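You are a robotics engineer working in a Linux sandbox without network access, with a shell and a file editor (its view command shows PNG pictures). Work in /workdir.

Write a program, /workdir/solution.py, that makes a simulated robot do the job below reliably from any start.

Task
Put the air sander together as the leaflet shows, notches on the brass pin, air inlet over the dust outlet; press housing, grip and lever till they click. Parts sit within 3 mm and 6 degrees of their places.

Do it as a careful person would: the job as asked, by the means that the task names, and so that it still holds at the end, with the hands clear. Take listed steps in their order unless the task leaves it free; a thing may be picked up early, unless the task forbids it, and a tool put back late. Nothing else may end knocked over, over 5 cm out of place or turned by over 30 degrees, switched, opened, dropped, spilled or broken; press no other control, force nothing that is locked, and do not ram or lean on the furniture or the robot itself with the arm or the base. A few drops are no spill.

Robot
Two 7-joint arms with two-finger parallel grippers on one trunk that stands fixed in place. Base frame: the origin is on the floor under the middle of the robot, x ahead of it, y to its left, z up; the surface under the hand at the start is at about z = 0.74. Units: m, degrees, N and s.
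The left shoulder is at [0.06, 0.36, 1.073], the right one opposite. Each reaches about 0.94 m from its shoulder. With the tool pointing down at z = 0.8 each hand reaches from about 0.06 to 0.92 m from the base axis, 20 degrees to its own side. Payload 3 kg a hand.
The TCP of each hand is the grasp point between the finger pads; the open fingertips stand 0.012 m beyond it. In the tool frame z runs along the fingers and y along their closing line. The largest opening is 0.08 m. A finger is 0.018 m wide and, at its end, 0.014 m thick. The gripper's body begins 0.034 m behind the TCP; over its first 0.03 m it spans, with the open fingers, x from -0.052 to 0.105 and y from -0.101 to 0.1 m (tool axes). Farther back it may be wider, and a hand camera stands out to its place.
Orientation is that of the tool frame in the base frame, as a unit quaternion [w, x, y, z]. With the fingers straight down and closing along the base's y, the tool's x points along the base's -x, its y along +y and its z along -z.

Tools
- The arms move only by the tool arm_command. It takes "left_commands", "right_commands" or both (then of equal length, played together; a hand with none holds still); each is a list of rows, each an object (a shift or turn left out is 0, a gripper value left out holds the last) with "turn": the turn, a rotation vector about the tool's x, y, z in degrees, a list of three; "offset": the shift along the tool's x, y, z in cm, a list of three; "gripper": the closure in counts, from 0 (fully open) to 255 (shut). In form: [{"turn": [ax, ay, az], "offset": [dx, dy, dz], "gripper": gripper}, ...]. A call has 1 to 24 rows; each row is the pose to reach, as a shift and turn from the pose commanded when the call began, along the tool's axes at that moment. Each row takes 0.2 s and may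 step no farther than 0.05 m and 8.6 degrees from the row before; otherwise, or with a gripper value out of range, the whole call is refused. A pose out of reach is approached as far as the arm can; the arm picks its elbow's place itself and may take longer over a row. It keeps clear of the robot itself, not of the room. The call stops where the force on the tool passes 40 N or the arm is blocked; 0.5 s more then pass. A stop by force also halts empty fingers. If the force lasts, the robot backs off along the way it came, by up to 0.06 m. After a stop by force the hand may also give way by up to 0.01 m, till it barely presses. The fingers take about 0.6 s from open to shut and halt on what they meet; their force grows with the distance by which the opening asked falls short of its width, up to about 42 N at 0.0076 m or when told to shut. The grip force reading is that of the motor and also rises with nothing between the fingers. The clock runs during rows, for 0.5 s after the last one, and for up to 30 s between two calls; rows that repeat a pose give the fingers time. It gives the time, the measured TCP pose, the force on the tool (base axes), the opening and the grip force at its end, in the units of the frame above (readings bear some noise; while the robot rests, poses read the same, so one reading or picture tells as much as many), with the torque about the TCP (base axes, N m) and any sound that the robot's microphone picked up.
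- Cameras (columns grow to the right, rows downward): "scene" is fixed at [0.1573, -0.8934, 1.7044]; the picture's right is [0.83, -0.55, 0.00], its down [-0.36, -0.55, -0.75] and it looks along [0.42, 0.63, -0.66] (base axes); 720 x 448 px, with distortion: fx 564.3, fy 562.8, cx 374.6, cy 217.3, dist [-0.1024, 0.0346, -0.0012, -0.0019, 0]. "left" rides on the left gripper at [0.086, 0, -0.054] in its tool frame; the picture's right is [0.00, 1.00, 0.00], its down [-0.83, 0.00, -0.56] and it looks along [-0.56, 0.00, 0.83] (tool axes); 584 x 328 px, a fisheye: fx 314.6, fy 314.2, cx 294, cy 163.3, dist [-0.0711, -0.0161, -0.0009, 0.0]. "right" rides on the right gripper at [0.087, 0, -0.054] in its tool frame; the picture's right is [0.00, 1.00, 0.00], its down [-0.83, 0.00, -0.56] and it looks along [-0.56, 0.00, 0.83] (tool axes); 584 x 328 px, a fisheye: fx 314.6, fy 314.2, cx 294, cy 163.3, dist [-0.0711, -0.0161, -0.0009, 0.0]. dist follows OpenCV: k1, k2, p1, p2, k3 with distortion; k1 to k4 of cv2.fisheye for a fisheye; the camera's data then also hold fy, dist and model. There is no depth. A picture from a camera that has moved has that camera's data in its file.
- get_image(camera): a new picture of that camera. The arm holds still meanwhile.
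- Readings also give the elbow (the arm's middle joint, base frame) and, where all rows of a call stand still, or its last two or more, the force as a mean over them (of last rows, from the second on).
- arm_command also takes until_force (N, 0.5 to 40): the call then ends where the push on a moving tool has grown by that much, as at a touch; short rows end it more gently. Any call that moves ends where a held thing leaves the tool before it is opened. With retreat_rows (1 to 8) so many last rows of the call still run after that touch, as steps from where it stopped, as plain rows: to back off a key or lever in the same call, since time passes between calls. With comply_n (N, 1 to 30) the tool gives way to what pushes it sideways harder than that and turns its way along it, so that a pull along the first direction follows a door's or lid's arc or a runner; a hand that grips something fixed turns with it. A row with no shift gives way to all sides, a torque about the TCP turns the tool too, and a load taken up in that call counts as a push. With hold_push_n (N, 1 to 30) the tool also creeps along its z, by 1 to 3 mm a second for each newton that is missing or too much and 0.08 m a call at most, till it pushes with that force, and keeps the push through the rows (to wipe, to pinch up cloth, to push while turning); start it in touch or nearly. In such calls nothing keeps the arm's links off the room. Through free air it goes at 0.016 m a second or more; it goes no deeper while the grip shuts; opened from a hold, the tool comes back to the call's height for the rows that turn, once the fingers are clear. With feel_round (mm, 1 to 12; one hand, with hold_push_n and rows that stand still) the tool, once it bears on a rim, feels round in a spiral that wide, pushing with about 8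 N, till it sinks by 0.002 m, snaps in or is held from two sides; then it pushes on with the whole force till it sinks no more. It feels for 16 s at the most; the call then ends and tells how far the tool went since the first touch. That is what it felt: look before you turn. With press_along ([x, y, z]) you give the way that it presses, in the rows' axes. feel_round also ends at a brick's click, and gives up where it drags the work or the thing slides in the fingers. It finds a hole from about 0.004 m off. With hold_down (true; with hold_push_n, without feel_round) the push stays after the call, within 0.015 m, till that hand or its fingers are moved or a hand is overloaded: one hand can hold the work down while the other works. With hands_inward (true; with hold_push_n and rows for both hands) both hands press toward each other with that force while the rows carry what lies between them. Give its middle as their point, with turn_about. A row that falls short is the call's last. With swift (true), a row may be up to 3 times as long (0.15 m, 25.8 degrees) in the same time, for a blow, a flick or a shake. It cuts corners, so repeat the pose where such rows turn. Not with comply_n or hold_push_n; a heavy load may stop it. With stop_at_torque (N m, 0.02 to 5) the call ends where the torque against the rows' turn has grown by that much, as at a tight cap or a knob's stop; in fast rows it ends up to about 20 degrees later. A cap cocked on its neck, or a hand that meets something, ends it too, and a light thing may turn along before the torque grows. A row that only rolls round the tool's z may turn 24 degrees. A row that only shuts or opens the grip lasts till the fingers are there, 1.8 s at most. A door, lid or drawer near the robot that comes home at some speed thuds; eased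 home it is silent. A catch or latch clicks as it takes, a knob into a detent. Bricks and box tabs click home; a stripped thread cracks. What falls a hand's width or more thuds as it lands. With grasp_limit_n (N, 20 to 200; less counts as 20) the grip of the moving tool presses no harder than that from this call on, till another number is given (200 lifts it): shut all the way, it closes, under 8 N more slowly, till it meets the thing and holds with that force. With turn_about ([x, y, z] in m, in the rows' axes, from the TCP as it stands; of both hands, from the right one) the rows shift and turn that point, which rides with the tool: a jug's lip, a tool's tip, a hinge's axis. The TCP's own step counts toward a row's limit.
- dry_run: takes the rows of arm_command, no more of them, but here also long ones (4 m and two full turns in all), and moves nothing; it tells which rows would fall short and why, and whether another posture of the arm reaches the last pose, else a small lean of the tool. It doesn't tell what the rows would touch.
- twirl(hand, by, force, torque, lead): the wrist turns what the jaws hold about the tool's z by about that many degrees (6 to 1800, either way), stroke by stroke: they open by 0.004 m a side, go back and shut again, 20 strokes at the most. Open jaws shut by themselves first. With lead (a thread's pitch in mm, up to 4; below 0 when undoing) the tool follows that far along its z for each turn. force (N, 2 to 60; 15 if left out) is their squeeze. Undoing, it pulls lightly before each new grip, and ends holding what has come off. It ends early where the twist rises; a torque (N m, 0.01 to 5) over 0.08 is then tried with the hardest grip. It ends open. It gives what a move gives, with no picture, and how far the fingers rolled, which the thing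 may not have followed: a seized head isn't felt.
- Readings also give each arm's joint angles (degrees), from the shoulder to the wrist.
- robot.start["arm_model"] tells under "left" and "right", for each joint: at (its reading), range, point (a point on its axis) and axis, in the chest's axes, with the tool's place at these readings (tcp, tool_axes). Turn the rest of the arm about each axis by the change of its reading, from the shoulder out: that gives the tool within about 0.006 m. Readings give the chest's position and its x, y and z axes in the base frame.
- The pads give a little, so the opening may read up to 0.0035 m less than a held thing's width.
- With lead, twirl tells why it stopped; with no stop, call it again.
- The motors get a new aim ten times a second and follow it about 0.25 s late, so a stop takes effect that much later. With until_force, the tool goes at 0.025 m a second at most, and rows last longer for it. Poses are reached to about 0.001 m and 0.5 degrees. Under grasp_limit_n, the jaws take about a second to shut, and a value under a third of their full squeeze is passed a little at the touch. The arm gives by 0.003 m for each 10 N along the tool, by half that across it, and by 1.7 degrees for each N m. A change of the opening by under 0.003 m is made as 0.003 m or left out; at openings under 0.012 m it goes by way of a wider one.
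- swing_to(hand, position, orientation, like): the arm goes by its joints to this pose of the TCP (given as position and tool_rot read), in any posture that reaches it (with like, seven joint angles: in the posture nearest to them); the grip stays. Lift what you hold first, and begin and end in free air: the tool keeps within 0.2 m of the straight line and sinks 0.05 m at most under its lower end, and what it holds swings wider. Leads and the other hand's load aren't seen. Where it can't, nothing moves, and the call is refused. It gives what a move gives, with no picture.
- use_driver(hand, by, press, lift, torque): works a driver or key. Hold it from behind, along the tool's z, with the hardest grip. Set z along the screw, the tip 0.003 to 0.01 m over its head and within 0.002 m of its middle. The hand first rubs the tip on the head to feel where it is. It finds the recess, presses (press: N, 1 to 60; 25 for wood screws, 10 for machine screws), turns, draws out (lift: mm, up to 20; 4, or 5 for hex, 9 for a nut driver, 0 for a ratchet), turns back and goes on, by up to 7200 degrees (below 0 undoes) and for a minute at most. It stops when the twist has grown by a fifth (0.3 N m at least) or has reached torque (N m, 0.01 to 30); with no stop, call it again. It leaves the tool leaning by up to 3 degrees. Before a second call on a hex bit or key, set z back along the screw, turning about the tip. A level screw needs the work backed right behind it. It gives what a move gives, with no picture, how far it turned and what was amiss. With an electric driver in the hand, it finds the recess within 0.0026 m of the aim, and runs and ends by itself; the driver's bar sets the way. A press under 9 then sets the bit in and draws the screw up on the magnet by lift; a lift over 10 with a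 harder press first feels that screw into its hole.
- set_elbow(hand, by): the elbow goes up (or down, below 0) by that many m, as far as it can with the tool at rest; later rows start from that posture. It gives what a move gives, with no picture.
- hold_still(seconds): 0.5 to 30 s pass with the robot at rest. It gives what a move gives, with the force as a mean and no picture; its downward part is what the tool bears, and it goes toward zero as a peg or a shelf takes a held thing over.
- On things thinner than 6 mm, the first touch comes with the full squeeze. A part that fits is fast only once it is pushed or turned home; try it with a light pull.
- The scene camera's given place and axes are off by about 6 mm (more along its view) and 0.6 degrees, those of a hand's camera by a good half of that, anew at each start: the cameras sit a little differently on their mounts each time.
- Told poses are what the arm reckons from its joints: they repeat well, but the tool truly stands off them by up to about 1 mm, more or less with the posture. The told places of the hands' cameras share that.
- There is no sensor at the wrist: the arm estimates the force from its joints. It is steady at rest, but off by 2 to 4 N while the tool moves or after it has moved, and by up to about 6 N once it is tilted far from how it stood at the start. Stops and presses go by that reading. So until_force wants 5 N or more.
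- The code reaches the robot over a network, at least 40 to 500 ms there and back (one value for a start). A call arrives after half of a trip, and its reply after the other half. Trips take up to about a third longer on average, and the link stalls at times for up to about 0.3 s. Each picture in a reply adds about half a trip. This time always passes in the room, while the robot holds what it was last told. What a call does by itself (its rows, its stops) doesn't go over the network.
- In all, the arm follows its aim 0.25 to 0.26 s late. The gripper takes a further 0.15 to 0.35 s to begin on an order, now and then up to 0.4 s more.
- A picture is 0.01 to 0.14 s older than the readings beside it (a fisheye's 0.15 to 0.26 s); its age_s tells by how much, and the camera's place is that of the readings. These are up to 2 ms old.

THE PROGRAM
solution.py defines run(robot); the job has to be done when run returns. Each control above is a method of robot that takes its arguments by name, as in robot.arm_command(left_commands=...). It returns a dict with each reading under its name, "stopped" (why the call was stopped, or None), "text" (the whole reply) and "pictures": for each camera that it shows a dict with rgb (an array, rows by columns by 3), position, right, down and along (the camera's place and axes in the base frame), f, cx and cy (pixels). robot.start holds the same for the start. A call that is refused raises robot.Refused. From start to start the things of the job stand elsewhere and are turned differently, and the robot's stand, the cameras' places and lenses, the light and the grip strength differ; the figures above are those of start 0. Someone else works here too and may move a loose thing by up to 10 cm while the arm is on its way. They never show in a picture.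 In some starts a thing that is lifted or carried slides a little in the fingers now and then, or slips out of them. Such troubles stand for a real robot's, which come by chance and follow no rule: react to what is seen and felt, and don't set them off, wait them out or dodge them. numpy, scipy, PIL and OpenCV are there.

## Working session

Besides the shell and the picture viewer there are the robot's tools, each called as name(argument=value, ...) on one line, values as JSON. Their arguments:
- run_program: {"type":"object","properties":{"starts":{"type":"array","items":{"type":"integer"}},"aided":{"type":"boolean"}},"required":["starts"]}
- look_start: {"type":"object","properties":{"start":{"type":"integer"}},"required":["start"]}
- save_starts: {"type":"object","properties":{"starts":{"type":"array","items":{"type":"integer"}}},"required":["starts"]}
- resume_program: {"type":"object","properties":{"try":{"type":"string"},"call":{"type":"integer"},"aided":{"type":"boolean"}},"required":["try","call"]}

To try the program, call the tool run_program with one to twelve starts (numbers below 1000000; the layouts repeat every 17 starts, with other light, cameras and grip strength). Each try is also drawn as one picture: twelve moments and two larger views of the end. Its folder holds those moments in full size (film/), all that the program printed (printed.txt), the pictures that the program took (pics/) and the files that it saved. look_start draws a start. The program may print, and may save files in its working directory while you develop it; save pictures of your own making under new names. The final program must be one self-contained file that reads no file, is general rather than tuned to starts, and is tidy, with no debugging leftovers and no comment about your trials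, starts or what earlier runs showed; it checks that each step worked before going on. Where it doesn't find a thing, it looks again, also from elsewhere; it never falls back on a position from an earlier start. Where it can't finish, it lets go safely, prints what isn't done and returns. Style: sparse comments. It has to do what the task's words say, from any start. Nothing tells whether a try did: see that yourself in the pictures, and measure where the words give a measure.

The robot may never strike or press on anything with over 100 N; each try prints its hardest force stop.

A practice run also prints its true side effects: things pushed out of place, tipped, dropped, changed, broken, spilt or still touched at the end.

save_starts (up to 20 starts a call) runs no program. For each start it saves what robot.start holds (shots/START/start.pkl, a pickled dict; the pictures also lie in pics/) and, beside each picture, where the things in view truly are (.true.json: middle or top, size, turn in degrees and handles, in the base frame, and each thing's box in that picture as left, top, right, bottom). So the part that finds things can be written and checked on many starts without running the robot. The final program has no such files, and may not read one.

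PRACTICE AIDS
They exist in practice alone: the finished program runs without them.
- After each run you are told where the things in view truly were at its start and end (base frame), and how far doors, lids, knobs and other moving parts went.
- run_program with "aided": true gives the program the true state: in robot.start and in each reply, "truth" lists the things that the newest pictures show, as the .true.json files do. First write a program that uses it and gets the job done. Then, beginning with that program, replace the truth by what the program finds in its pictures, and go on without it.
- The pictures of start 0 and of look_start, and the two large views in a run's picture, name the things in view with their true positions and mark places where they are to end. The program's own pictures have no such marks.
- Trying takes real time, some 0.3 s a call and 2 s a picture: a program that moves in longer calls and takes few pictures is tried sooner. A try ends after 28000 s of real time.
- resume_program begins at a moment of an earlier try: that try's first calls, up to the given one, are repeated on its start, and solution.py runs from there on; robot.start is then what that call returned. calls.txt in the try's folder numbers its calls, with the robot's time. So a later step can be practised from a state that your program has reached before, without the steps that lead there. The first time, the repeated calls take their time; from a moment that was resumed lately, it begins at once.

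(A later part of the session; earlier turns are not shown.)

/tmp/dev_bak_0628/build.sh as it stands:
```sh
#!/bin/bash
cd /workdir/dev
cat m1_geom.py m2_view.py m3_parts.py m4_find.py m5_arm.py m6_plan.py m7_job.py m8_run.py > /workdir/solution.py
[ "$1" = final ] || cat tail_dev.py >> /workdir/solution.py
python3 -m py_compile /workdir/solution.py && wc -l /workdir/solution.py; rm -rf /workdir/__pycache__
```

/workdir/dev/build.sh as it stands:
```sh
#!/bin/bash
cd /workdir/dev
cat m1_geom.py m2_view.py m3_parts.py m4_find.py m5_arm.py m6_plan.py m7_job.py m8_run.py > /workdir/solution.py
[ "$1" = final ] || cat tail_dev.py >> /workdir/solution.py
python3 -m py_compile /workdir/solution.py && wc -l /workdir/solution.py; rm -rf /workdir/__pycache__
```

```bash
cd /workdir/dev; cat m3_parts.py; cat m5_arm.py
```

```text
# ---------------------------------------------------------------- the parts
# Sizes are in mm. A part's frame has its origin on its axis at its underside; x points
# away from the notch, along the dust outlet or air inlet, and to the lever's plug end.

HEIGHTS = {'base': 40, 'plate': 10, 'rotor': 25.5, 'cylinder': 26, 'vane': 25, 'bearing': 9, 'housing': 65,
           'grip': 18, 'lever': 22.2, 'stand': 14.7}
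PIN_TOP = 85.5
SHAFT_TOP = 97.0
SLOT_YAWS = (0, 72, -72, 144, -144)
POCKET_XS = (0, -40, 40, -80, 80)
POCKETS = [shift(x * MM, 0, 6.3 * MM) for x in POCKET_XS]

OUTLET = pipe(10.3, (40, 0, 27.6), (85.9, 0, 27.6))
PIN = lathe((1.6, 42), (1.6, PIN_TOP - 3), (0.4, PIN_TOP)) - (22 * MM, 0, 0)
SHAFT = lathe((4.2, 40), (4.2, SHAFT_TOP))
NIPPLE = pipe(6, (60, 0, 39), (86, 0, 39))


def lever_slab(z, inset=0.0):
    ends = ((-62 + inset, 12.9 - inset), (7.8 - inset, 10.2 - inset))
    return np.array([[x, side * half, z] for x, half in ends for side in (-1, 1)]) * MM


SOLIDS = {
    'base': [lathe((62.5, 0), (55, 13), (45, 28), (33, 40)), OUTLET, SHAFT, PIN],
    'plate': [lathe((24, 0), (24, 10))],
    'rotor': [lathe((17, 0), (17, 25.5))],
    'cylinder': [lathe((24, 0), (24, 26))],
    'vane': [block((-4.9, 4.9), (-1.4, 1.4), (0, 25))],
    'bearing': [lathe((12, 0), (12, 9))],
    'housing': [lathe((28.5, 0), (28.5, 53)), lathe((25.7, 50), (25.7, 61), (23.2, 65)),
                block((25, 62.3), (-13.1, 13.1), (28.6, 48)), block((38.2, 60.4), (-12, 12), (45, 68)), NIPPLE],
    'grip': [lathe((28.5, 0), (29.5, 1), (29.5, 12), (28.5, 14.4), (25, 18))],
    'lever': [np.vstack([lever_slab(13.8), lever_slab(19.3), lever_slab(22.2, 2.7)]),
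              block((-7.1, 7.1), (-8, 8), (0, 16))],
    'stand': [block(np.linspace(-101, 101, 41), np.linspace(-23.5, 23.5, 9), (0, 6)),
              *(block(x + np.linspace(-9.5, 9.5, 5), (-6, 0, 6), (6, 10, 14.7)) for x in POCKET_XS)],
}

SKINS = {kind: np.vstack([skin(solid) for solid in solids]) for kind, solids in SOLIDS.items()}

# Only the faces of these parts have a colour of their own; their sides mirror the mat.
FACES = {'plate': ring(23.9, 9.5), 'bearing': ring(10.2, 9)}


def near_side(edges, eye, slack=0.2):
    towards = eye - edges[:, :3]
    return edges[(towards * edges[:, 6:9]).sum(1) > -slack * towards[:, 2]]


def outlet_edges(eye):
    outlet = outline([OUTLET], eye, DARK)
    return outlet[outlet[:, 0] > 68 * MM]


def pointer_edges(eye):
    return np.vstack([outlet_edges(eye), outline([PIN], eye, YELLOW, spacing=3)])


def base_edges(eye):
    skirt = np.vstack([circle_edge(62.5, 1.8, YELLOW, count=120), circle_edge(54.85, 12.3, NOT_YELLOW, count=120)])
    return np.vstack([near_side(skirt[skirt[:, 6] < 0.85], eye), outlet_edges(eye)])


def bare_base_edges(eye):
    return np.vstack([base_edges(eye), circle_edge(23.55, 40, BRIGHT)])


def notch_edges(z):
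    return np.vstack([line_edge((-23.3, side * 2.4, z), (-20.2, side * 2.4, z), (0, -side, 0), STEEL, 4)
                      for side in (-1, 1)] + [line_edge((-19.7, -1.6, z), (-19.7, 1.6, z), (-1, 0, 0), STEEL, 3)])


def rim_edges(z):
    rim = circle_edge(23.9, z, GREY)
    return rim[rim[:, 6] > -0.985]


def plate_edges(eye):
    return np.vstack([rim_edges(9.3), notch_edges(10), circle_edge(11.4, 10, DARK, count=24)])


def cylinder_edges(eye):
    return np.vstack([rim_edges(25.5), notch_edges(26), circle_edge(19.6, 25.5, STEEL, x=1.9, inward=True)])


def slot_edges(z=25.5):
    sides = np.vstack([line_edge((7.8, side * 1.75, z), (16, side * 1.75, z), (0, -side, 0), CREAM, 7)
                       for side in (-1, 1)])
    return np.vstack([moved(turn(yaw), sides) for yaw in SLOT_YAWS])


def rotor_edges(eye):
    rim = circle_edge(17, 25.5, CREAM, count=60)
    return np.vstack([rim[np.abs(wrap(np.arange(60) * 6.0, 72)) > 10], slot_edges()])


def bearing_edges(eye):
    return np.vstack([circle_edge(10.2, 9, RED, count=36), circle_edge(6.75, 9, RED, inward=True, count=24)])


def vane_edges(eye, above=19):
    """The top of a standing vane; its short edges count more, as only they fix it lengthwise."""
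    edges = outline([block((-4.7, 4.7), (-1.4, 1.4), (0, 25))], eye, RED, spacing=1.0)
    if abs(eye[0]) > abs(eye[1]):
        end = math.copysign(1, eye[0])
        edges = np.vstack([edges, line_edge((4.7 * end, -1.2, 25), (4.7 * end, 1.2, 25), (end, 0, 0), CREAM, 3)])
    edges = edges[edges[:, 2] > above * MM]
    return np.repeat(edges, 1 + 2 * (np.abs(edges[:, 4]) > 0.9), axis=0)


def vane_tip_edges(eye):
    """The lower end of a vane that hangs edge-on below the fingers."""
    end = math.copysign(4.4, eye[0])
    sides = [line_edge((end, side * 1.4, 1.2), (end, side * 1.4, 9), (0, side, 0), RED, 10) for side in (-1, 1)]
    return np.vstack([*sides, line_edge((end, -1, 0.5), (end, 1, 0.5), (0, 0, -1), RED, 8)])


def socket_edges():
    corners = [(41.8, -8.4), (56.8, -8.4), (56.8, 8.4), (41.8, 8.4)]
    inward = [(0, 1, 0), (-1, 0, 0), (0, -1, 0), (1, 0, 0)]
    return np.vstack([line_edge((*corners[k], 68), (*corners[k - 3], 68), inward[k], PALE, 10)[1:-1]
                      for k in range(4)])


def housing_edges(eye):
    edges = outline(SOLIDS['housing'], eye, TEAL)
    return np.vstack([edges[edges[:, 0] < 62.5 * MM], socket_edges()])


def grip_edges(eye):
    return outline(SOLIDS['grip'], eye, DARK)


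def lever_edges(eye):
    return outline(SOLIDS['lever'], eye, RED)


def stand_edges(eye):
    return outline(SOLIDS['stand'][:1], eye, BLUE, spacing=3)


def held_edges(kind, eye):
    """The edges that show while a part hangs in the fingers."""
    edges = EDGES[kind](eye)
    if kind in ('plate', 'rotor', 'cylinder', 'bearing'):
        sides = outline(SOLIDS[kind], eye, CREAM if kind == 'rotor' else DARK)
        edges = np.vstack([edges, sides[sides[:, 2] < (HEIGHTS[kind] - 2) * MM]])
    return edges


def fitted_edges(kind, first, eye):
    """The edges that show once a part is on the sander."""
    edges = EDGES[kind](eye)
    if first:
        edges[edges[:, 12] > 0, 9:] = STEEL
    return edges


def silhouette(kind, eye):
    """The edges that show however a part lies."""
    cue = {'vane': RED, 'lever': RED, 'housing': TEAL, 'rotor': CREAM}.get(kind, DARK)
    edges = outline(SOLIDS[kind][:4], eye, cue, spacing=1.0 if kind == 'vane' else 2.0)
    if kind in FACES:
        face = circle_edge(23.9, 9.3, GREY) if kind == 'plate' else bearing_edges(eye)
        edges = np.vstack([face, edges[edges[:, 2] < 2 * MM]])
    return edges


EDGES = {'base': base_edges, 'plate': plate_edges, 'rotor': rotor_edges, 'cylinder': cylinder_edges,
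         'vane': vane_edges, 'bearing': bearing_edges, 'housing': housing_edges, 'grip': grip_edges,
         'lever': lever_edges, 'stand': stand_edges}

# ---------------------------------------------------------------- the arms

SHOULDERS = {'left': np.array([0.06, 0.36, 1.073]), 'right': np.array([0.06, -0.36, 1.073])}
RESTS = {'left': shift(0.35, 0.5, 1.05), 'right': shift(0.35, -0.5, 1.05)}
SHORTEST_REACH = 0.23
LONGEST_REACH = 0.712
WIDEST_TWIST = 150.0
JOINT_RANGES = ((10, 165), (-125, 125), (15, 165), (-197, 107))


def wrist_from_shoulder(side, pose):
    return place_of(pose) + 0.207 * pose[:3, 2] - SHOULDERS[side]


def stretch(side, pose):
    wrist = wrist_from_shoulder(side, pose)
    along = wrist @ pose[:3, 2]
    return math.hypot(along, np.linalg.norm(wrist - along * pose[:3, 2]) - 0.088)


def easy_yaw(side, pose):
    """The heading at which the last joint is in the middle of its range."""
    wrist = wrist_from_shoulder(side, pose)
    return math.degrees(math.atan2(wrist[1], wrist[0])) + (45 if side == 'right' else -45)


def twist(side, pose):
    return wrap(heading(pose) - easy_yaw(side, pose))


def reaches(side, pose):
    if not SHORTEST_REACH < stretch(side, pose) < LONGEST_REACH or abs(twist(side, pose)) > WIDEST_TWIST:
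        return False
    return lean(pose) < 20 or all(low < angle < high for angle, (low, high) in zip(elbow_up(side, pose)[3:], JOINT_RANGES))


def elbow_up(side, pose):
    """Joint angles for this pose with the elbow above the line from shoulder to wrist."""
    upper, fore = 0.3266, 0.3928
    wrist, tool = wrist_from_shoulder(side, pose), -pose[:3, 2]
    forearm = outward = unit(wrist * (1, 1, 0))
    for _ in range(4):
        # The last joint sits beside the one before it; where the wrist is nearly straight, on its outer side.
        offset = unit(np.cross(tool, np.cross(forearm + 0.5 * (forearm @ tool) ** 8 * outward, tool)))
        x, y, up = wrist - 0.088 * offset
        out = math.hypot(x, y)
        bend = math.acos(np.clip((out ** 2 + up ** 2 - upper ** 2 - fore ** 2) / (2 * upper * fore), -1, 1))
        shoulder = math.atan2(out, up) - math.atan2(fore * math.sin(bend), upper + fore * math.cos(bend)) - 0.255
        elbow = bend + 0.468
        forearm = np.array([x, y, 0]) / out * math.sin(shoulder + elbow) + UP * math.cos(shoulder + elbow)
    level, hinge, mirror = np.array([-y, x, 0]) / out, np.cross(offset, tool), 1 if side == 'right' else -1
    angles = np.degrees([mirror * math.atan2(y, x), shoulder, 0, elbow,
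                         mirror * math.atan2(hinge @ np.cross(forearm, level), hinge @ level),
                         math.atan2(forearm @ offset, forearm @ tool),
                         mirror * math.atan2(offset @ pose[:3, 1], offset @ pose[:3, 0])])
    return [*angles[:6].tolist(), float(wrap(angles[6] + 45) - 45)]


def raised(pose, mm):
    return shift(z=mm * MM) @ pose


class Arm:
    def __init__(self, robot, side):
        self.robot = robot
        self.side = side
        self.mounting = np.zeros(6)
        self.height_error = 0.0
        self.read(robot.start)
        self.aim = self.pose
        self.clicked = False
        self.load = None
        self.snags = []

    @property
    def parked(self):
        return apart(self.aim, RESTS[self.side]) < 10 * MM

    def strain(self, pose):
        """A cost that is zero for easy poses and infinite out of reach; poses that gave trouble cost more."""
        if not reaches(self.side, pose) or pose[1, 3] * (1 if self.side == 'right' else -1) > 0.22:
            return math.inf
        snags = sum(apart(pose, snag) < 20 * MM and angle_between(pose, snag) < 12 for snag in self.snags)
        return (twist(self.side, pose) / 100) ** 4 + (max(0, stretch(self.side, pose) - 0.62) / 0.06) ** 2 + 3 * snags

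    def wrist_gap(self, pose, points):
        """The gap in mm between these points and the wrist, which comes low when the hand leans."""
        wrist = wrist_from_shoulder(self.side, pose)
        inward = unit(np.cross(pose[:3, 2], np.cross(pose[:3, 2], wrist * (1, 1, 0))))
        return np.linalg.norm(points - (SHOULDERS[self.side] + wrist + 0.088 * inward), axis=1).min(initial=1) / MM - 65

    def read(self, reply):
        w, x, y, z = reply[self.side + '_tool_rot']
        position = np.array(reply[self.side + '_position']) - self.height_error * UP
        self.pose = frame(Rotation.from_quat([x, y, z, w]).as_matrix(), position) @ DOWN
        self.opening, self.squeeze = reply[self.side + '_opening'], reply[self.side + '_finger_force']

    def took(self, reply, target):
        """Takes in the reply to a move; tells whether it ran to its end."""
        self.read(reply)
        self.aim = self.pose if reply['stopped'] else target
        self.clicked |= bool(re.search(r'heard:.*(snap|click)', reply['text']))
        if self.load and ('left the tool' in str(reply['stopped']) or self.opening / MM < 0.9 * self.load.width - 0.8):
            kind, self.load = self.load.kind, None
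            raise Dropped(kind, place_of(self.pose))
        return not reply['stopped']

    def set_height_error(self, error):
        self.height_error += error
        self.pose, self.aim = raised(self.pose, -error / MM), raised(self.aim, -error / MM)

    def send(self, poses, opening=None, **options):
        """Runs one call through these hand poses."""
        rows = []
        for pose in poses:
            step = DOWN @ inverse(self.aim) @ pose @ DOWN
            rows.append({'offset': (100 * place_of(step)).tolist(),
                         'turn': Rotation.from_matrix(step[:3, :3]).as_rotvec(degrees=True).tolist()})
            if opening is not None:
                rows[-1]['gripper'] = int(round(255 * (1 - np.clip(opening / 80, 0, 1))))
        try:
            reply = self.robot.arm_command(**{self.side + '_commands': rows}, **options)
        except self.robot.Refused as refusal:
            raise Trouble(f'a move of the {self.side} arm was refused: {refusal}') from refusal
        return self.took(reply, poses[-1])

    def line(self, target, step):
        """Poses from the present aim to the target; the wrist turns the way its range allows."""
        ends = (self.aim, target)
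        yaws = [easy_yaw(self.side, pose) + twist(self.side, pose) for pose in ends]
        tilts = [Rotation.from_matrix((pose @ turn(-yaw))[:3, :3]).as_rotvec() for pose, yaw in zip(ends, yaws)]
        way = place_of(target) - place_of(self.aim)
        swing = abs(yaws[1] - yaws[0]) + math.degrees(np.linalg.norm(tilts[1] - tilts[0]))
        count = max(1, math.ceil(np.linalg.norm(way) / (step * MM) - 1e-6), math.ceil(swing / 8))
        return [nudge([*(place_of(self.aim) + u * way), *(tilts[0] + u * (tilts[1] - tilts[0]))])
                @ turn(yaws[0] + u * (yaws[1] - yaws[0])) for u in np.arange(1, count + 1) / count]

    def glide(self, target, step=40.0, opening=None, **options):
        poses = self.line(target, step) + [target]
        return all(self.send(poses[k:k + 24], opening, **options) for k in range(0, len(poses), 24))

    def move(self, target, step=40.0, opening=None):
        """A move through free air, in rows of at most step mm."""
        for _ in range(2):
            if not self.glide(target, step, opening):
                raise Trouble(f'the {self.side} arm was stopped on its way')
            if np.linalg.norm(place_of(self.pose) - place_of(target)) < 1.5 * MM and angle_between(self.pose, target) < 1:
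                return
            self.aim = self.pose
        if np.linalg.norm(place_of(self.pose) - place_of(target)) > 4 * MM or angle_between(self.pose, target) > 3:
            raise FellShort(f'the {self.side} arm fell short')

    def swing(self, target):
        """Goes to the target in short joint moves, which keep the elbow up."""
        poses = self.line(target, 10)
        hops = math.ceil(max(np.linalg.norm(place_of(target) - place_of(self.aim)) / 0.16,
                             (lean(target) + lean(self.aim)) / 30) + 1e-6)
        for hop in range(1, hops + 1):
            pose = poses[max(0, round(hop * len(poses) / hops) - 1)]
            x, y, z, w = Rotation.from_matrix((pose @ DOWN)[:3, :3]).as_quat().tolist()
            try:
                reply = self.robot.swing_to(hand=self.side, position=(place_of(pose) + self.height_error * UP).tolist(),
                                            orientation=[w, x, y, z], like=elbow_up(self.side, pose))
            except self.robot.Refused:
                self.move(pose, 25)
                continue
            if not self.took(reply, pose):
                raise Trouble(f'the {self.side} arm was stopped on its way')

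    def home_in(self, target, tolerance=(0.25, 0.25), tries=8):
        """Comes down onto the target until the joints' friction leaves the hand close enough to it."""
        offset = np.zeros(3)
        for attempt in range(tries):
            aim = shift(*offset) @ target
            steps = ((1.5, 6), (0, 6), (0, 4), (0, 2), (0, 0), (0, 0))
            if not self.send([aim @ shift(side * MM, side * MM, up * MM) for side, up in steps]):
                raise Trouble(f'the {self.side} arm was stopped on its way')
            miss = place_of(self.pose) - place_of(target)
            slack = 1 + max(0, attempt - 2) * 0.25
            if np.all(np.abs(miss @ target[:3, :2]) < slack * np.array(tolerance) * MM):
                break
            offset -= np.clip(miss, -3 * MM, 3 * MM) * (0.9 if attempt == 0 else 0.5)

    def lower(self, target, step=1.5, force=7.0, axis=UP):
        """Goes down along the axis to the target's depth, or till it touches; gives the mm left."""
        self.glide(shift(*axis * (axis @ place_of(target - self.aim))) @ self.aim, step, until_force=force)
        return float(axis @ place_of(self.pose - target)) / MM

    def set_opening(self, mm):
        self.send([self.aim] * 2, mm)

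    def let_go(self, opening):
        self.load = None
        self.set_opening(opening)
        self.move(self.aim @ shift(z=55 * MM), 10)

    def look(self):
        picture = self.robot.get_image(camera=self.side)['pictures'][self.side]
        return View(picture, place_of(self.pose), self.opening, self.mounting)
```

```bash
cd /workdir/dev; cat m6_plan.py
```

```text
# ---------------------------------------------------------------- choosing grips

CRUISE = TABLE + 0.2

# The hand as boxes that are open upward (mm): back, front, half width and bottom. A finger's width counts from its pad.
FINGER = ((-10, 10, 16, -12), (-11, 11, 21, 8), (-12, 12, 28, 15))
BODY = ((-21, 21, 102, 35), (0, 53, 17, 44), (-106, 0, 13, 48), (-60, 80, 104, 104))
BODY_CORNERS = np.vstack([block((back, front), (-side, side), (bottom,)) for back, front, side, bottom in BODY])

# Height of the TCP on the part, and the opening that is read while it is held (mm).
Hold = namedtuple('Hold', 'height width')
HOLDS = {
    'plate': Hold(15.5, 46.8), 'rotor': Hold(24, 32.9), 'cylinder': Hold(24, 47.4), 'vane': Hold(29.5, 2.1),
    'bearing': Hold(14.5, 22.4), 'housing': Hold(48, 57.2), 'grip': Hold(15, 54.5), 'lever': Hold(24.5, 20.5),
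}

# A part's seat in the base's frame, and how far above it (mm) the part first engages, is let go,
# and may still stand once it is on.
Step = namedtuple('Step', 'name kind seat entry release proud')
STEPS = [
    Step('lower end plate', 'plate', shift(z=40 * MM), 57, 10.5, 2.5),
    Step('rotor', 'rotor', shift(z=50 * MM), 47, -1, 2.5),
    Step('cylinder', 'cylinder', shift(-0.2 * MM, 0, 50 * MM), 35.5, -1, 2.5),
    *(Step(f'vane {k + 1}', 'vane', turn(yaw) @ shift(radius * MM, 0, 50 * MM), 25.5, release, 19)
      for k, (yaw, radius, release) in enumerate(zip(SLOT_YAWS, (13, 13, 13, 12.5, 12.5), (11, 11, 11, 19, 19)))),
    Step('upper end plate', 'plate', shift(z=76 * MM), 21, -1, 2.5),
    Step('bearing', 'bearing', shift(z=86 * MM), 11, -1, 9.5),
    Step('housing', 'housing', shift(z=40 * MM), 46, 3, 7),
    Step('palm grip', 'grip', shift(z=93 * MM), 12, -1, 9),
    Step('lever', 'lever', shift(49.3 * MM, 0, 100.5 * MM), 7.5, -1, 4.5),
]
TWO_FACED = ('grip', 'lever')
PRESSED = ('bearing', 'housing', 'grip', 'lever')
CARRIERS = {'vane': 'rotor', 'grip': 'housing', 'lever': 'housing'}

LEANS = [turn(0, 0, roll) @ turn(0, pitch) for pitch in range(-45, 46, 5) for roll in (0, 10, -10, 20, -20)]

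# pick: the hand in the frame of the lying part; held: the part in the hand's frame; width and opening:
# the fingers' gap on the part and on the way to it (mm); twirl: the part's turn on its seat.
Grip = namedtuple('Grip', 'cost pick held width opening twirl', defaults=(0,))


def plain_grip(cost, hand, width, twirl=0):
    return Grip(cost, hand, inverse(hand), width, min(80.0, width + (26 if width < 5 or width > 50 else 21)), twirl)


def clearance(pose, opening, points, pinched=None):
    """The gap in mm between these points and the hand with all that is above it.

    For a pinch of the given width the fingers need hardly any gap, and what lies between them doesn't count.
    """
    x, y, z = carry(inverse(pose), points).T / MM
    near = (np.abs(x) < 145) & (np.abs(y) < 145) & ((z > 0) | (np.abs(x) < 50))
    if not near.any():
        return 40.0
    x, y, z = x[near], np.abs(y[near]), z[near]
    back, front, side, bottom = np.vstack([np.add(FINGER, (0, 0, opening / 2, 0)), BODY]).T[..., None]
    beyond = np.array([np.maximum(back - x, x - front), y - side, bottom - z])
    gaps = np.sqrt((np.maximum(beyond, 0) ** 2).sum(0)) + np.minimum(beyond.max(0), 0)
    if pinched is not None:
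        gaps[:3] = np.where(y < pinched / 2 + 2.6, 40, 4 * gaps[:3] + 8)
    return float(min(40, gaps.min()))


def headroom(pose, opening):
    """How far (mm) the hand may sink toward the bench: the fingertips may brush it, the body may not."""
    tips = pose[2, 3] / MM - np.abs(pose[2, :3]) @ (8, opening / 2 + 12, 12)
    return min(tips + 1, (BODY_CORNERS @ pose[2, :3] + pose[2, 3]).min() / MM - 4) - TABLE / MM


@lru_cache
def hand_skin(opening):
    fingers = [skin(block((back, front), side * (opening / 2 + np.array([0, width + 5])), (bottom, bottom + 20)), 7 * MM)
               for back, front, width, bottom in FINGER for side in (-1, 1)]
    body = [skin(block((back, front), (-side, side), (bottom, max(bottom + 5, 100))), 15 * MM)
            for back, front, side, bottom in BODY]
    return np.vstack(fingers + body)


def crowding(gap):
    return math.inf if gap < 2 else (max(0, 22 - gap) / 8) ** 2 + (max(0, 8 - gap) / 1.5) ** 2


def grips_to_fit(step, pocketed=False):
    """Ways to take a part so that it can go straight to its seat."""
    kind, (height, width) = step.kind, HOLDS[step.kind]
    up = shift(z=height * MM)
    if kind == 'vane':
        # The fingers sit outward of the vane's middle to clear the shaft. A leaning hand tips the vane upright in it.
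        pivot = shift(z=4.5 * MM)
        for flip, tip, twirl in itertools.product((0, 180), (0, 4, -4) if pocketed else (0, 4, -4, 8, -8), (0, 180)):
            hand = shift(3 * MM if twirl == 0 else -3 * MM) @ up
            grip = plain_grip((tip / 4) ** 2 + (twirl == 0), hand, width, twirl)
            yield grip._replace(pick=turn(flip) @ pivot @ turn(0, 0, tip) @ inverse(pivot) @ hand)
        return
    if kind == 'lever':
        hands = [(2 * (yaw == 0), shift(-4 * MM) @ up @ turn(yaw)) for yaw in (0, 180)]
    else:
        widest = {'plate': 60, 'cylinder': 60, 'housing': 40}.get(kind, 90)
        hands = [((abs(wrap(yaw, 180)) / 40) ** 2 * (widest < 90), up @ turn(yaw))
                 for yaw in range(0, 360, 10) if abs(wrap(yaw, 180)) <= widest]
    twirls = {'rotor': SLOT_YAWS, 'bearing': range(0, 360, 45), 'grip': range(0, 360, 45)}.get(kind, (0,))
    for (cost, hand), twirl in itertools.product(hands, twirls):
        # The fingers have to pass beside the pin and the lever's socket.
        if kind not in ('rotor', 'grip') or abs(wrap(twirl + heading(hand), 180)) < 45:
            yield plain_grip(cost, hand, width, twirl)


def vane_pinches():
    """Ways to pinch a vane however it lies."""
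    middle = middle_of('vane')
    flips = [middle @ turn(*angles) @ inverse(middle) for angles in ((0,), (180,), (0, 180), (0, 0, 180))]
    for order in itertools.permutations(range(3)):
        x, _, z = np.eye(3)[list(order)]
        length, width, depth = np.array([4.9, 1.4, 12.5])[list(order)]
        tips = middle @ frame(np.stack([x, np.cross(z, x), z], 1)) @ shift(z=max(1.5 * (depth > 2) - depth, depth - 8) * MM)
        stances = [(side * (length + back), 0, 1 + back / 3) for side in (-1, 1) for back in (0, 3)]
        stances += [(0, pitch, abs(pitch) / 7) for pitch in (0, 14, -14, 28, -28, 40)]
        for (along, pitch, cost), flip in itertools.product(stances, flips):
            touch = tips @ shift(np.clip(along, 4 - length, length - 4) * MM * (order[0] == 2))
            hand = (tips @ shift(along * MM, 0, 3 * abs(math.sin(math.radians(pitch))) * MM) @ turn(0, pitch)
                    @ shift(-6 * np.sign(pitch) * MM, 0, 12 * MM))
            # Closing fingers turn a lying vane into line with them.
            for yaw in (0, 20, -20) if order[0] == 2 else (0,):
                yield Grip(cost + abs(yaw) / 8 + (order[1] == 2), flip @ touch @ turn(yaw) @ inverse(touch) @ hand,
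                           inverse(hand), 2 * width - 0.7, 2 * width + 10)


def stand_pinches():
    """Ways to pinch one of the stand's pocket blocks by its ends."""
    for x, yaw, pitch in itertools.product(POCKET_XS[:3], (90, -90), (0, 10, -10, 20, -20)):
        hand = shift(x * MM, 0, (7.5 + 9 * abs(math.sin(math.radians(pitch)))) * MM) @ turn(yaw, pitch) @ shift(z=12 * MM)
        yield Grip(abs(x) / 8 + abs(pitch) / 7, hand, inverse(hand), 18.3, 26)


def pinch_lines(kind):
    """Frames whose y axes are lines along which a part can be pinched, with its width there and the TCP's distances (mm)."""
    depths, upward = (3, 7, 11), turn(0, 0, 90)
    if kind == 'lever':
        return [*((shift(x * MM, 0, 17.5 * MM), width, depths) for x, width in ((-4, 20.5), (-27, 22.5), (-50, 24.3))),
                *((shift(x * MM, 0, 18 * MM) @ upward, 7.8, (3, 9, 15)) for x in (-27, -50)),
                (shift(-27 * MM, 0, 17 * MM) @ turn(90), 69.5, depths)]
    levels = (12, 26, 44) if kind == 'housing' else (7 if kind == 'grip' else HEIGHTS[kind] / 2,)
    lines = [(shift(z=z * MM) @ turn(yaw), HOLDS[kind].width, depths) for z in levels for yaw in range(0, 180, 15)]
    if kind == 'housing':
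        lines += [(shift(49 * MM, 0, 38 * MM), 25.5, depths), (shift(49 * MM, 0, 58 * MM), 23.5, depths)]
    elif kind != 'grip':
        lines += [(middle_of(kind) @ upward, HEIGHTS[kind] - 0.7, HOLDS[kind].width / 2 + np.array([-5, 1]))]
    return lines


def pinches(kind, pose, exact=False):
    """Ways to take a part however it lies. Unless they are exact, the closing fingers may turn it into line with them."""
    if kind == 'vane':
        yield from vane_pinches()
        return
    stances = [(abs(pitch) / 10, turn(flip, pitch)) for flip in (0, 180) for pitch in (0, 12, -12, 24, -24, 36, -36)]
    to_part = inverse(pose)
    for line, width, depths in pinch_lines(kind):
        x, y, z = (pose @ line)[:3, 1]
        middle, yaw, slope = shift(*place_of(pose @ line)), math.degrees(math.atan2(-x, y)), math.degrees(math.asin(0.9999 * z))
        if abs(slope) > 45:
            continue
        curved = width > 50 if kind == 'housing' else kind != 'lever' and abs(line[2, 1]) < 0.5
        skews = [(0, 0)]
        if not exact and not curved:
            skews += [(20, 0), (-20, 0)] + [(0, float(np.clip(slope, -22, 22)))] * (abs(slope) > 5)
        aligned = to_part @ middle @ turn(yaw, 0, slope)
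        for off_yaw, off_roll in skews:
            skewed, skew = to_part @ middle @ turn(yaw + off_yaw, 0, slope - off_roll), math.hypot(off_yaw, off_roll)
            for (cost, stance), depth, play in itertools.product(stances, depths, (18,) if exact else (18, 8)):
                tail = stance @ shift(z=depth * MM)
                held, opening = inverse(aligned @ tail), min(80, width + play + 0.6 * skew + 4 * (kind == 'grip'))
                # On a curved side the pads have to reach well past the middle.
                if not (curved and depth > 7 and abs(held[2, 2]) < 0.7) and headroom(pose @ skewed @ tail, opening) > 0:
                    yield Grip(cost + abs(slope - off_roll) / 8 + skew / 5 + (depth - depths[0]) / 8 + 2 * (play < 18) + (width > 60),
                               skewed @ tail, held, width, opening)


def misfit(kind, grip):
    """The cost of a part's own bulk coming near the hand."""
    if kind in ('vane', 'stand'):
        return 0
    return crowding(2 * clearance(inverse(grip.held), grip.opening, SKINS[kind], grip.width)) / 4


def setting_down(kind, held, opening):
    """A held part's pose as it is let go on the bench: upright if the hand can lean that far, or else as low as it will lie."""
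    def lowered(hand):
        hand = shift(z=TABLE - lowest(kind, hand @ held)) @ hand
        fall = max(0.0, -headroom(hand, opening))
        pose = raised(hand, fall) @ held
        poise = slant(kind, pose) if slant(kind, pose) < 15 else 20 + 4 * ((pose @ middle_of(kind))[2, 3] - TABLE) / MM
        return poise + 3 * fall + lean(hand) / 10, shift(*-(pose @ middle_of(kind))[:2, 3]) @ pose

    return min(map(lowered, LEANS), key=lambda entry: entry[0])[1]


@lru_cache
def grips_to_take_over(kind):
    """Grips from which a vane can go to its slot, and another part be set down upright."""
    if kind == 'vane':
        grips = [grip for grip in grips_to_fit(STEPS[3]) if lean(grip.pick) < 1]
    else:
        grips = [grip._replace(cost=grip.cost + misfit(kind, grip)) for grip in pinches(kind, on_table(kind, (0, 0)), exact=True)]
    ends = [np.eye(4), turned_over(kind)] if kind in REVERSIBLE else [np.eye(4)]
    return [grip._replace(pick=end @ grip.pick) for grip in grips for end in ends if grip.cost < 6]


def way_to_pass(kind, first, *costs):
    """The best grip for the other hand on a part that is held by this first one, with its cost."""
    giver = carry(inverse(first.held), hand_skin(first.width))
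    return cheapest((grip for grip in grips_to_take_over(kind) if first.held[2, :3] @ grip.pick[:3, 2] < 0.1),
                    lambda grip: grip.cost, lambda grip: crowding(clearance(grip.pick, grip.opening, giver, grip.width) - 6),
                    *costs)


def rights_itself(kind, grip):
    """Whether a part can be set down upright from this grip. A vane never is, as it would hardly stand."""
    return kind != 'vane' and slant(kind, setting_down(kind, grip.held, grip.width + 24)) < 15


def righting_cost(kind, grip):
    return cost_of_righting(kind, tuple(np.round(grip.held, 4).ravel()), grip.width)


@lru_cache(maxsize=None)
def cost_of_righting(kind, held, width):
    grip = plain_grip(0, inverse(np.reshape(held, (4, 4))), width)
    return 0 if rights_itself(kind, grip) else 2 + way_to_pass(kind, grip)[1]


def meeting_poses(left, right):
    """Poses in mid-air for a part in whose frame the two hands lie like this."""
    across = unit(left[:3, 2] - right[:3, 2])
    ahead = unit(np.cross(across, left[:3, 2] + 0.1 * left[:3, 1] + 0.01 * left[:3, 0]))
    between = inverse(frame(np.stack([ahead, across, np.cross(ahead, across)], 1), place_of(left + right) / 2))
    return [shift(0.48, 0, TABLE + 0.3) @ turn(yaw, spin) @ between for yaw in (0, 20, -20) for spin in range(0, 360, 15)]
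```

```bash
cd /workdir/dev; cat m4_find.py
```

```text
# ---------------------------------------------------------------- finding things on the bench

TABLE = 0.74
CELL = 2 * MM
COUNTS = {'base': 1, 'plate': 2, 'rotor': 1, 'cylinder': 1, 'vane': 5, 'bearing': 1, 'housing': 1, 'grip': 1, 'lever': 1}
REVERSIBLE = ('plate', 'vane', 'rotor', 'cylinder', 'bearing')
RESTING = {'lever': shift(z=2.2 * MM) @ turn(0, -14)}
COLOURS = {'plate': 'grey', 'rotor': 'cream', 'cylinder': 'dull', 'vane': 'red', 'bearing': 'red', 'housing': 'teal',
           'grip': 'black', 'lever': 'red'}

# Colour, inner and outer radius, height, and the least share of that ring that shows the colour.
TEMPLATES = {
    'base': [('yellow', 55, 63, 7, 0.25), ('black', 36, 50, 25, 0.5), ('mat', 68, 78, 0, 0.3)],
    'plate': [('grey', 12, 22, 9, 0.7), ('mat', 31, 37, 7, 0.45)],
    'rotor': [('cream', 6, 16, 25, 0.4), ('mat', 24, 30, 25, 0.4)],
    'cylinder': [('shade', 0, 17, 25, 0.5), ('rim', 20, 24, 25, 0.2), ('mat', 31, 37, 25, 0.4)],
    'bearing': [('red', 6, 11, 9, 0.25), ('mat', 18, 25, 7, 0.55)],
    'housing': [('teal', 0, 23, 65, 0.75), ('teal', 0, 28, 50, 0.7), ('teal', 0, 27, 7, 0.6), ('mat', 36, 44, 25, 0.25)],
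    'grip': [('black', 0, 28, 15, 0.75), ('mat', 36, 42, 9, 0.45)],
    'lever': [('red', 0, 11, 15, 0.7), ('mat', 42, 50, 9, 0.4)],
}
STAND_TEMPLATE = [('blue', 0, 20, 7, 0.6), ('mat', 34, 42, 7, 0.15)]


class Plan:
    """A view's colours seen straight from above, on level planes."""

    def __init__(self, view, xs, ys, hidden=()):
        self.view = view
        self.grid = np.stack(np.meshgrid(xs, ys, indexing='ij'), -1)
        self.classes = dict(view.colours, clear=view.unhidden(hidden, view.clear))
        self.planes = {}

    def layer(self, name, z):
        if z not in self.planes:
            self.planes[z] = self.view.project(np.dstack([self.grid, np.full(self.grid.shape[:2], TABLE + z * MM)]))
        return in_mask(self.classes[name] & self.classes['clear'], self.planes[z])

    def share(self, name, inner, outer, z):
        steps = np.arange(-(outer // 2), outer // 2 + 1) * CELL / MM
        radius = np.hypot(steps[:, None], steps)
        kernel = ((radius >= inner) & (radius <= outer)).astype(np.float32)
        hits, seen = (cv2.filter2D(self.layer(n, z).astype(np.float32), -1, kernel / kernel.sum(),
                                   borderType=cv2.BORDER_CONSTANT) for n in (name, 'clear'))
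        return hits / np.maximum(seen, 0.7)

    def peaks(self, template):
        shares = [self.share(*row[:4]) for row in template]
        score = np.mean(shares, 0) * np.all([s >= row[4] for s, row in zip(shares, template)], 0)
        found = []
        while score.max() > 0 and len(found) < 8:
            at = np.unravel_index(score.argmax(), score.shape)
            found.append(self.grid[at])
            score[np.linalg.norm(self.grid - self.grid[at], axis=2) < 28 * MM] = 0
        return found

    def blob(self, name, z, near):
        """Middle, heading and length (mm) of the patch of this colour that is nearest to a point."""
        labels, _ = ndimage.label(ndimage.binary_closing(self.layer(name, z), iterations=2))
        distance = np.where(labels > 0, np.linalg.norm(self.grid - near, axis=2), np.inf)
        points = self.grid[labels == labels.flat[distance.argmin()]]
        middle, (length, width), yaw = cv2.minAreaRect((points / MM).astype(np.float32))
        return np.array(middle) * MM, yaw + 90 * (width > length), max(length, width)


def on_table(kind, xy, yaw=0.0):
    return shift(*xy, TABLE) @ turn(yaw) @ RESTING.get(kind, np.eye(4))


def slant(kind, pose):
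    """How many degrees a part is from resting in the usual way."""
    angle = lean(pose @ inverse(RESTING.get(kind, np.eye(4))))
    return min(angle, 180 - angle) if kind in REVERSIBLE else angle


def askew(kind, pose):
    return slant(kind, pose) > 8


def solids_of(kind, pose):
    return [carry(pose, solid) for solid in SOLIDS[kind]]


def middle_of(kind):
    return shift(-27 * MM, 0, 16 * MM) if kind == 'lever' else shift(z=HEIGHTS[kind] / 2 * MM)


def turned_over(kind):
    return shift(z=HEIGHTS[kind] * MM) @ turn(0, 0, 180)


def lowest(kind, pose):
    return min(solid[:, 2].min() for solid in solids_of(kind, pose))


def plan_of(view, hidden=()):
    eye = place_of(view.camera)
    middle = eye[:2] + 0.6 * (eye[2] - TABLE) * view.hand[:2, 0]
    span = np.arange(-1, 1, CELL / (0.1 + eye[2] - TABLE)) * (0.1 + eye[2] - TABLE)
    return Plan(view, middle[0] + span, middle[1] + span, hidden)


def trust_in(view, pose, share):
    return share * min(1.0, 0.3 / np.linalg.norm(place_of(pose) - place_of(view.camera))) ** 2


def find_notch(view, pose, top, hidden=()):
    """Turns a plate's or the cylinder's pose to its notch; also tells how plainly the notch shows."""
    pixels = view.project(carry(pose, np.stack([ring(radius, top, 180) for radius in (21, 22, 23)])))
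    seen = in_mask(view.unhidden(hidden, view.clear), pixels).all(0)
    steel = np.log(np.maximum(sample(view.image, pixels) @ STEEL[:3], 0).mean(0) + 15)
    inside = ndimage.uniform_filter1d(steel, 5, mode='wrap')
    dip = np.minimum(np.roll(inside, 7), np.roll(inside, -7)) - inside
    dip[~ndimage.minimum_filter1d(seen, 15, mode='wrap')] = 0
    best = dip.argmax()
    rival = dip[np.abs(wrap(2.0 * (np.arange(180) - best))) > 20].max()
    return pose @ turn(2 * best + 180), float(dip[best] - max(rival, 0))


def settle(kind, pose, view, span=4.0, any_yaw=False, hidden=(), rough=False):
    """Fits a part that may have slid and turned on what it rests on; gives its pose and the share of its edges seen."""
    spot = shift(*place_of(pose))
    rest = inverse(spot) @ pose
    shape = placed(partial(silhouette, kind) if rough else EDGES[kind], rest)
    yaws = {'base': range(0, 360, 8), 'housing': range(0, 360, 8), 'rotor': range(0, 72, 6)}.get(kind, (0,))
    spot = sweep(view, shape, spot, span, yaws if any_yaw else (0,), 0.75 if kind == 'vane' else max(1.0, span / 4), hidden)
    sigma = (4, 4, 1.5 * (rough and kind != 'vane'), 0, 0, {'vane': 2, 'grip': 0, 'bearing': 0}.get(kind, 6))
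    spot, share = fit(shape, spot, [view], sigma, (4, 3, 2), hidden)
    if any_yaw and kind in ('plate', 'cylinder'):
        pose, _ = find_notch(view, spot @ rest, HEIGHTS[kind], hidden)
        spot, share = fit(shape, pose @ inverse(rest), [view], sigma, (3, 2), hidden)
    return spot @ rest, share


def vane_foot(pose, view):
    """An upright pose at the foot of a vane whose top is known; it may lean in its pocket."""
    top = shift(z=25 * MM)
    leaning = max((pose @ top @ turn(0, 0, roll) @ inverse(top) for roll in range(-12, 13, 2)),
                  key=lambda guess: contrast(view, partial(vane_edges, above=9), guess)[0])
    return frame(pose[:3, :3], place_of(leaning))


def detect(view, kinds=tuple(TEMPLATES), hidden=()):
    """All parts in a view that rest the right way up on the mat, as (kind, pose, trust)."""
    plan, found = plan_of(view, hidden), []
    for kind in kinds:
        for xy in plan.peaks(TEMPLATES[kind]):
            guesses = [on_table(kind, xy)]
            if kind == 'lever':
                xy, yaw, _ = plan.blob('red', 9, xy)
                guesses = [on_table(kind, xy, yaw + flip) @ shift(29 * MM, 0, -7 * MM) for flip in (0, 180)]
                guesses = [on_table(kind, guess[:2, 3], heading(guess)) for guess in guesses]
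            fits = [settle(kind, guess, view, 8 if kind == 'lever' else 4, True, hidden) for guess in guesses]
            pose, share = max(fits, key=lambda entry: entry[1] + contrast(view, EDGES[kind], entry[0])[0])
            if share > 0.55:
                found.append((kind, pose, trust_in(view, pose, share)))
    return found


def find_stand(view, known=None, hidden=()):
    """The vane stand's pose and the trust in it; one of its ends has to show unless it is where it was known to be."""
    guesses = [] if known is None else [known]
    plan = plan_of(view)
    for xy in plan.peaks(STAND_TEMPLATE)[:1]:
        xy, yaw, length = plan.blob('blue', 7, xy)
        yaw = yaw if known is None else heading(known) + wrap(yaw - heading(known), 180)
        guesses += [on_table('stand', xy, yaw) @ shift(end * (200 - length) / 2 * MM) for end in (-1, 1)]
    best = (None, 0.0)
    for guess in guesses:
        pose, share = fit(stand_edges, guess, [view], (5, 5, 0, 0, 0, 3), (10, 6, 3, 2), hidden)
        ends = [view.share('blue', carry(pose, block((x,), range(-18, 19, 4), (6,))), hidden) for x in (-95, 95, -110, 110)]
        ended = (ends[0] > 0.7 and ends[2] < 0.3) or (ends[1] > 0.7 and ends[3] < 0.3)
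        if share > 0.7 and ended and not any(end < 0.3 for end in ends[:2]) and trust_in(view, pose, share) > best[1] + 0.03:
            best = (pose, trust_in(view, pose, share))
    return best


def pocket_fill(view, pocket, hidden=()):
    """How much of a vane shows above a pocket, from 0 to 1; not a number where it is out of sight."""
    points = block((-2.5, 0, 2.5), (0,), (12, 15, 19, 23))
    return np.max([view.share('red', carry(pocket @ turn(0, 0, roll), points), hidden) for roll in (-7, 0, 7)])


def in_slot(view, seat, hidden):
    """Whether a vane stands in this slot of the rotor."""
    middle, *flanks = (view.share('red', carry(seat, block(np.linspace(-3, 2.5, 12), (y,), (25,))), hidden)
                       for y in (0, -4.5, 4.5))
    return middle > 0.75 and any(flank < 0.3 for flank in flanks)


def hunches(kind, views, hidden, near, base):
    """Places where the views agree on a body of a part's colour that rests on something, the likeliest first."""
    step = 4 * MM
    grid = np.moveaxis(np.mgrid[TABLE + step / 2:TABLE + 0.15:step, 0.26:0.96:step, -0.7:0.7:step], 0, -1)[..., [1, 2, 0]]
    shown, seen = np.zeros((2, *grid.shape[:3]), np.uint8)
    for view in views:
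        clear = view.unhidden(hidden, view.clear)
        coloured = ndimage.binary_dilation(view.colours[COLOURS[kind]] & clear) & clear
        for level, points in enumerate(grid):
            pixels = view.project(points)
            shown[level] += in_mask(coloured, pixels)
            seen[level] += in_mask(clear, pixels)
    height, by_sander = grid[..., 2] - TABLE, np.linalg.norm(grid[..., :2] - base[:2, 3], axis=-1) < 90 * MM
    agreed = (shown > 0.6 * seen) & ((shown > 1) | (height < 12 * MM)) & ((height < 60 * MM) | by_sander)
    labels, _ = ndimage.label(agreed, np.ones((3, 3, 3)))
    size, found = ConvexHull(SOLIDS[kind][0]).volume / step ** 3 * (0.2 if kind in FACES else 1), []
    for label, box in enumerate(ndimage.find_objects(labels), 1):
        body = labels[box] == label
        points, bulk = grid[box][body], body.sum() / size
        if points[:, 2].min() < TABLE + 30 * MM or by_sander[box][body].any():
            distance = np.linalg.norm(points.mean(0)[:2] - near[:2])
            score = min(bulk, 1, 8 / bulk) * (shown[box][body] / seen[box][body] * np.minimum(shown[box][body], 3)).mean()
            found.append((score / (1 + (distance / 0.25) ** 2), points.mean(0)))
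    return [spot for score, spot in sorted(found, key=lambda entry: -entry[0]) if score > 0.03]


def patches(kind, place, views, hidden):
    """The middle of the body of a part's colour that all views show near a place, and its pixels in each view."""
    masks = [ndimage.binary_fill_holes(view.colours[COLOURS[kind]]) & view.unhidden(hidden, view.clear) for view in views]
    grid = np.moveaxis(np.mgrid[-40:41, -40:41, 0:45], 0, -1) * CELL + (*place[:2], max(TABLE + MM, place[2] - 45 * MM))
    pixels = [view.project(grid) for view in views]
    labels, count = ndimage.label(np.all([in_mask(mask, at) for mask, at in zip(masks, pixels)], 0), np.ones((3, 3, 3)))
    if not count:
        return None, []
    bodies = [labels == label for label in 1 + np.argsort(-np.bincount(labels.ravel())[1:])[:6]]
    enough = ConvexHull(SOLIDS[kind][0]).volume / CELL ** 3
    body = max(bodies, key=lambda body: min(body.sum(), enough)
               / (1 + (np.linalg.norm(grid[body].mean(0) - place) / 0.04) ** 2))
    found = []
    for mask, at in zip(masks, pixels):
        labels, _ = ndimage.label(mask, np.ones((3, 3)))
        columns, rows = np.round(at[body]).astype(int).T
        found.append(np.argwhere(np.isin(labels, labels[rows, columns]) & mask)[:, ::-1])
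    return grid[body].mean(0), found


def rough_poses(kind, middle, views, found):
    """Poses of a part's middle at which it spans the patches found: level ones on each side, then tilted ones."""
    corners = carry(inverse(middle_of(kind)), FACES.get(kind, np.vstack(SOLIDS[kind][:4])))
    ways = ring(1 / MM, 0, 16)[:, :2].T
    extents = np.array([(pixels @ ways).max(0) + 0.4 for pixels in found])

    def misses(points):
        return np.stack([(view.project(points) @ ways).max(-2) for view in views], -2) - extents

    sides = [RESTING.get(kind, np.eye(4)), *(turn(0, *tilt) for tilt in ((0, 180), (0, 90), (0, -90), (90, 0), (-90, 0)))]
    groups = [(np.array([(turn(yaw) @ side)[:3, :3] for yaw in range(0, 360, 15)]), 0.0) for side in sides]
    groups += [(Rotation.random(150, random_state=seed).as_matrix(), 0.4) for seed in range(6)]
    for rotations, tilt in groups:
        first = misses(corners @ rotations.transpose(0, 2, 1) + middle)
        guesses = []
        for rotation in rotations[np.argsort(np.abs(first + np.roll(first, 8, 2)).sum((1, 2)))[:6]]:
            def off(x):
                return misses(carry(shift(*middle) @ nudge(x) @ frame(rotation), corners)).ravel()

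            x = solve(off, np.zeros(6), [8 * MM] * 3 + [tilt, tilt, 0.4], 1.0, 4.0, 8)
            guesses.append((np.abs(off(x)).mean(), shift(*middle) @ nudge(x) @ frame(rotation)))
        yield min(guesses, key=lambda entry: entry[0])[1], tilt > 0


def locate(kind, place, views, hidden=()):
    """Finds a part near a place however it lies, from two or more views; gives its pose and the share of its edges seen."""
    middle, found = patches(kind, place, views, hidden)
    if middle is None:
        return None, 0.0
    fits = []
    for pose, tilted in rough_poses(kind, middle, views, found):
        spot = shift(*place_of(pose))
        rest = inverse(spot) @ pose @ inverse(middle_of(kind))
        shape = placed(partial(silhouette, kind), rest)
        spot, _ = fit(shape, spot, views, (2, 2, 2, 6 * tilted, 6 * tilted, 6), (5, 3, 2, 2), hidden)
        share = np.mean([fit(shape, spot, [view], (0.5, 0.5, 0, 0, 0, 0), (2, 2), hidden)[1] for view in views])
        gap = (lowest(kind, spot @ rest) - TABLE) / MM
        if gap > -4:
            fits.append((share - 0.12 * tilted - 0.03 * min(abs(gap), 5) * (kind != 'vane'), spot @ rest, share))
    return max(fits, key=lambda entry: entry[0], default=(0, None, 0.0))[1:]


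def merge(sightings):
    """One entry for each thing that was seen, the most trusted first."""
    things = []
    for kind, pose, trust in sorted(sightings, key=lambda entry: -entry[2]):
        same = [thing for thing in things if thing[0] == kind and apart(thing[1], pose) < 22 * MM]
        if same:
            same[0][2] += trust
        else:
            things.append([kind, pose, trust])
    kept = []
    for kind, pose, trust in sorted(things, key=lambda entry: -entry[2]):
        if all(apart(pose, other) > 22 * MM for _, other, _ in kept):
            kept.append((kind, pose, trust))
    return kept


def furniture(views, hidden):
    """Points on top of whatever else stands on the bench, solids that fill the tall things, and spots of open mat."""
    step = 4 * MM
    plans = [Plan(view, np.arange(0.2, 1.2, step), np.arange(-0.7, 0.7, step), hidden) for view in views]
    mat, blue, white, wood, seen = (np.any([plan.layer(name, 0) for plan in plans], 0)
                                    for name in ('mat', 'blue', 'white', 'wood', 'clear'))
    taken = ndimage.binary_opening(seen & ~mat & (np.cumsum(mat, 0) > 5), iterations=2)
    labels, count = ndimage.label(ndimage.binary_opening(taken & ~ndimage.binary_closing(blue, iterations=3), iterations=2))
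    tall = (labels > 0) & (np.bincount(labels.ravel())[labels] * step ** 2 > 0.006)
    low = (labels > 0) & (ndimage.mean(wood, labels, range(count + 1))[labels] > 0.4)
    rows = np.arange(len(tall))[:, None]
    front = np.maximum.accumulate(np.where(tall, 0, rows), 0)
    columns = np.arange(tall.shape[1])
    # The leaflet leans back from its white lower edge; other tall things count as upright.
    paper = ndimage.maximum_filter(white, (5, 9))[np.minimum(front + 2, len(tall) - 1), columns]
    height = np.where(tall, np.where(paper, np.clip(1.9 * step * (rows - front - 1.5), 0.004, 0.27), 0.2), 0.016)
    keep = (tall | low) & (columns % 2 == 0) & ((rows - front < 40) & ((rows - front < 20) | (rows % 2 == 0)))
    open_mat = ndimage.binary_erosion(ndimage.binary_fill_holes(mat) & ~tall & ~low, np.ones((3, 3)), iterations=15)
    tops = np.dstack([plans[0].grid, TABLE + height])
    slices = [tops[keep & tall & (np.abs(columns - middle) <= 4)] for middle in columns[::8]]
    return (tops[keep], [np.vstack([points, points * (1, 1, 0) + TABLE * UP]) for points in slices if len(points)],
            plans[0].grid[::6, ::6][open_mat[::6, ::6]])


def calibrate_camera(views, poses, base):
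    """Sets the mounting that these views share so that they all show one base; gives it and the worst view's share."""
    mounting = views[0].mounting
    sigma = [4 * MM] * 3 + [math.radians(0.5)] * 3 + [10 * MM, 10 * MM, 4 * MM, 0, 0, 0.1]
    x = np.concatenate([mounting, np.zeros(6)])
    for scales in ((20, 3, 0.5), (0.5,), (0.5,)):
        marks = []
        for view, pose in zip(views, poses):
            edges, pixels, normals = lay_over(view, bare_base_edges, pose, view.clear)
            marks.append((view, edges[:, :3], normals, *trace(view, edges, pixels, normals, 3)))

        def misses(x, join=np.concatenate):
            mounting[:] = x[:6]
            return join([((view.project(carry(base @ nudge(x[6:]), points)) - found) * normals).sum(1)
                         for view, points, normals, found, _ in marks])

        for scale in scales:
            x = solve(misses, x, sigma, np.concatenate([mark[4] for mark in marks]), scale)
        share = min(np.mean(np.abs(miss) < 1.5) for miss in misses(x, list))
        poses = [base @ nudge(x[6:])] * len(views)
    return poses[0], float(share)
```

```bash
cd /workdir/dev && ./build.sh final && tail -15 ../solution.py && grep -n "truth\|open(\|pickle" ../solution.py; cp ../solution.py /workdir/dev/final_v1.py; df -h /workdir | tail -1
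```

```text
2262 /workdir/solution.py
                    action()
                    break
                except SETBACKS as trouble:
                    print(trouble)


def run(robot):
    job = Job(robot)
    try:
        job.work()
    except Trouble as trouble:
        print(trouble)
    job.withdraw()
    undone = [step.name for step in STEPS[len(job.stack):]]
    print('not fitted: ' + ', '.join(undone) if undone else 'the sander is assembled')
/dev/vda        252G   13G   69G  16% /
```

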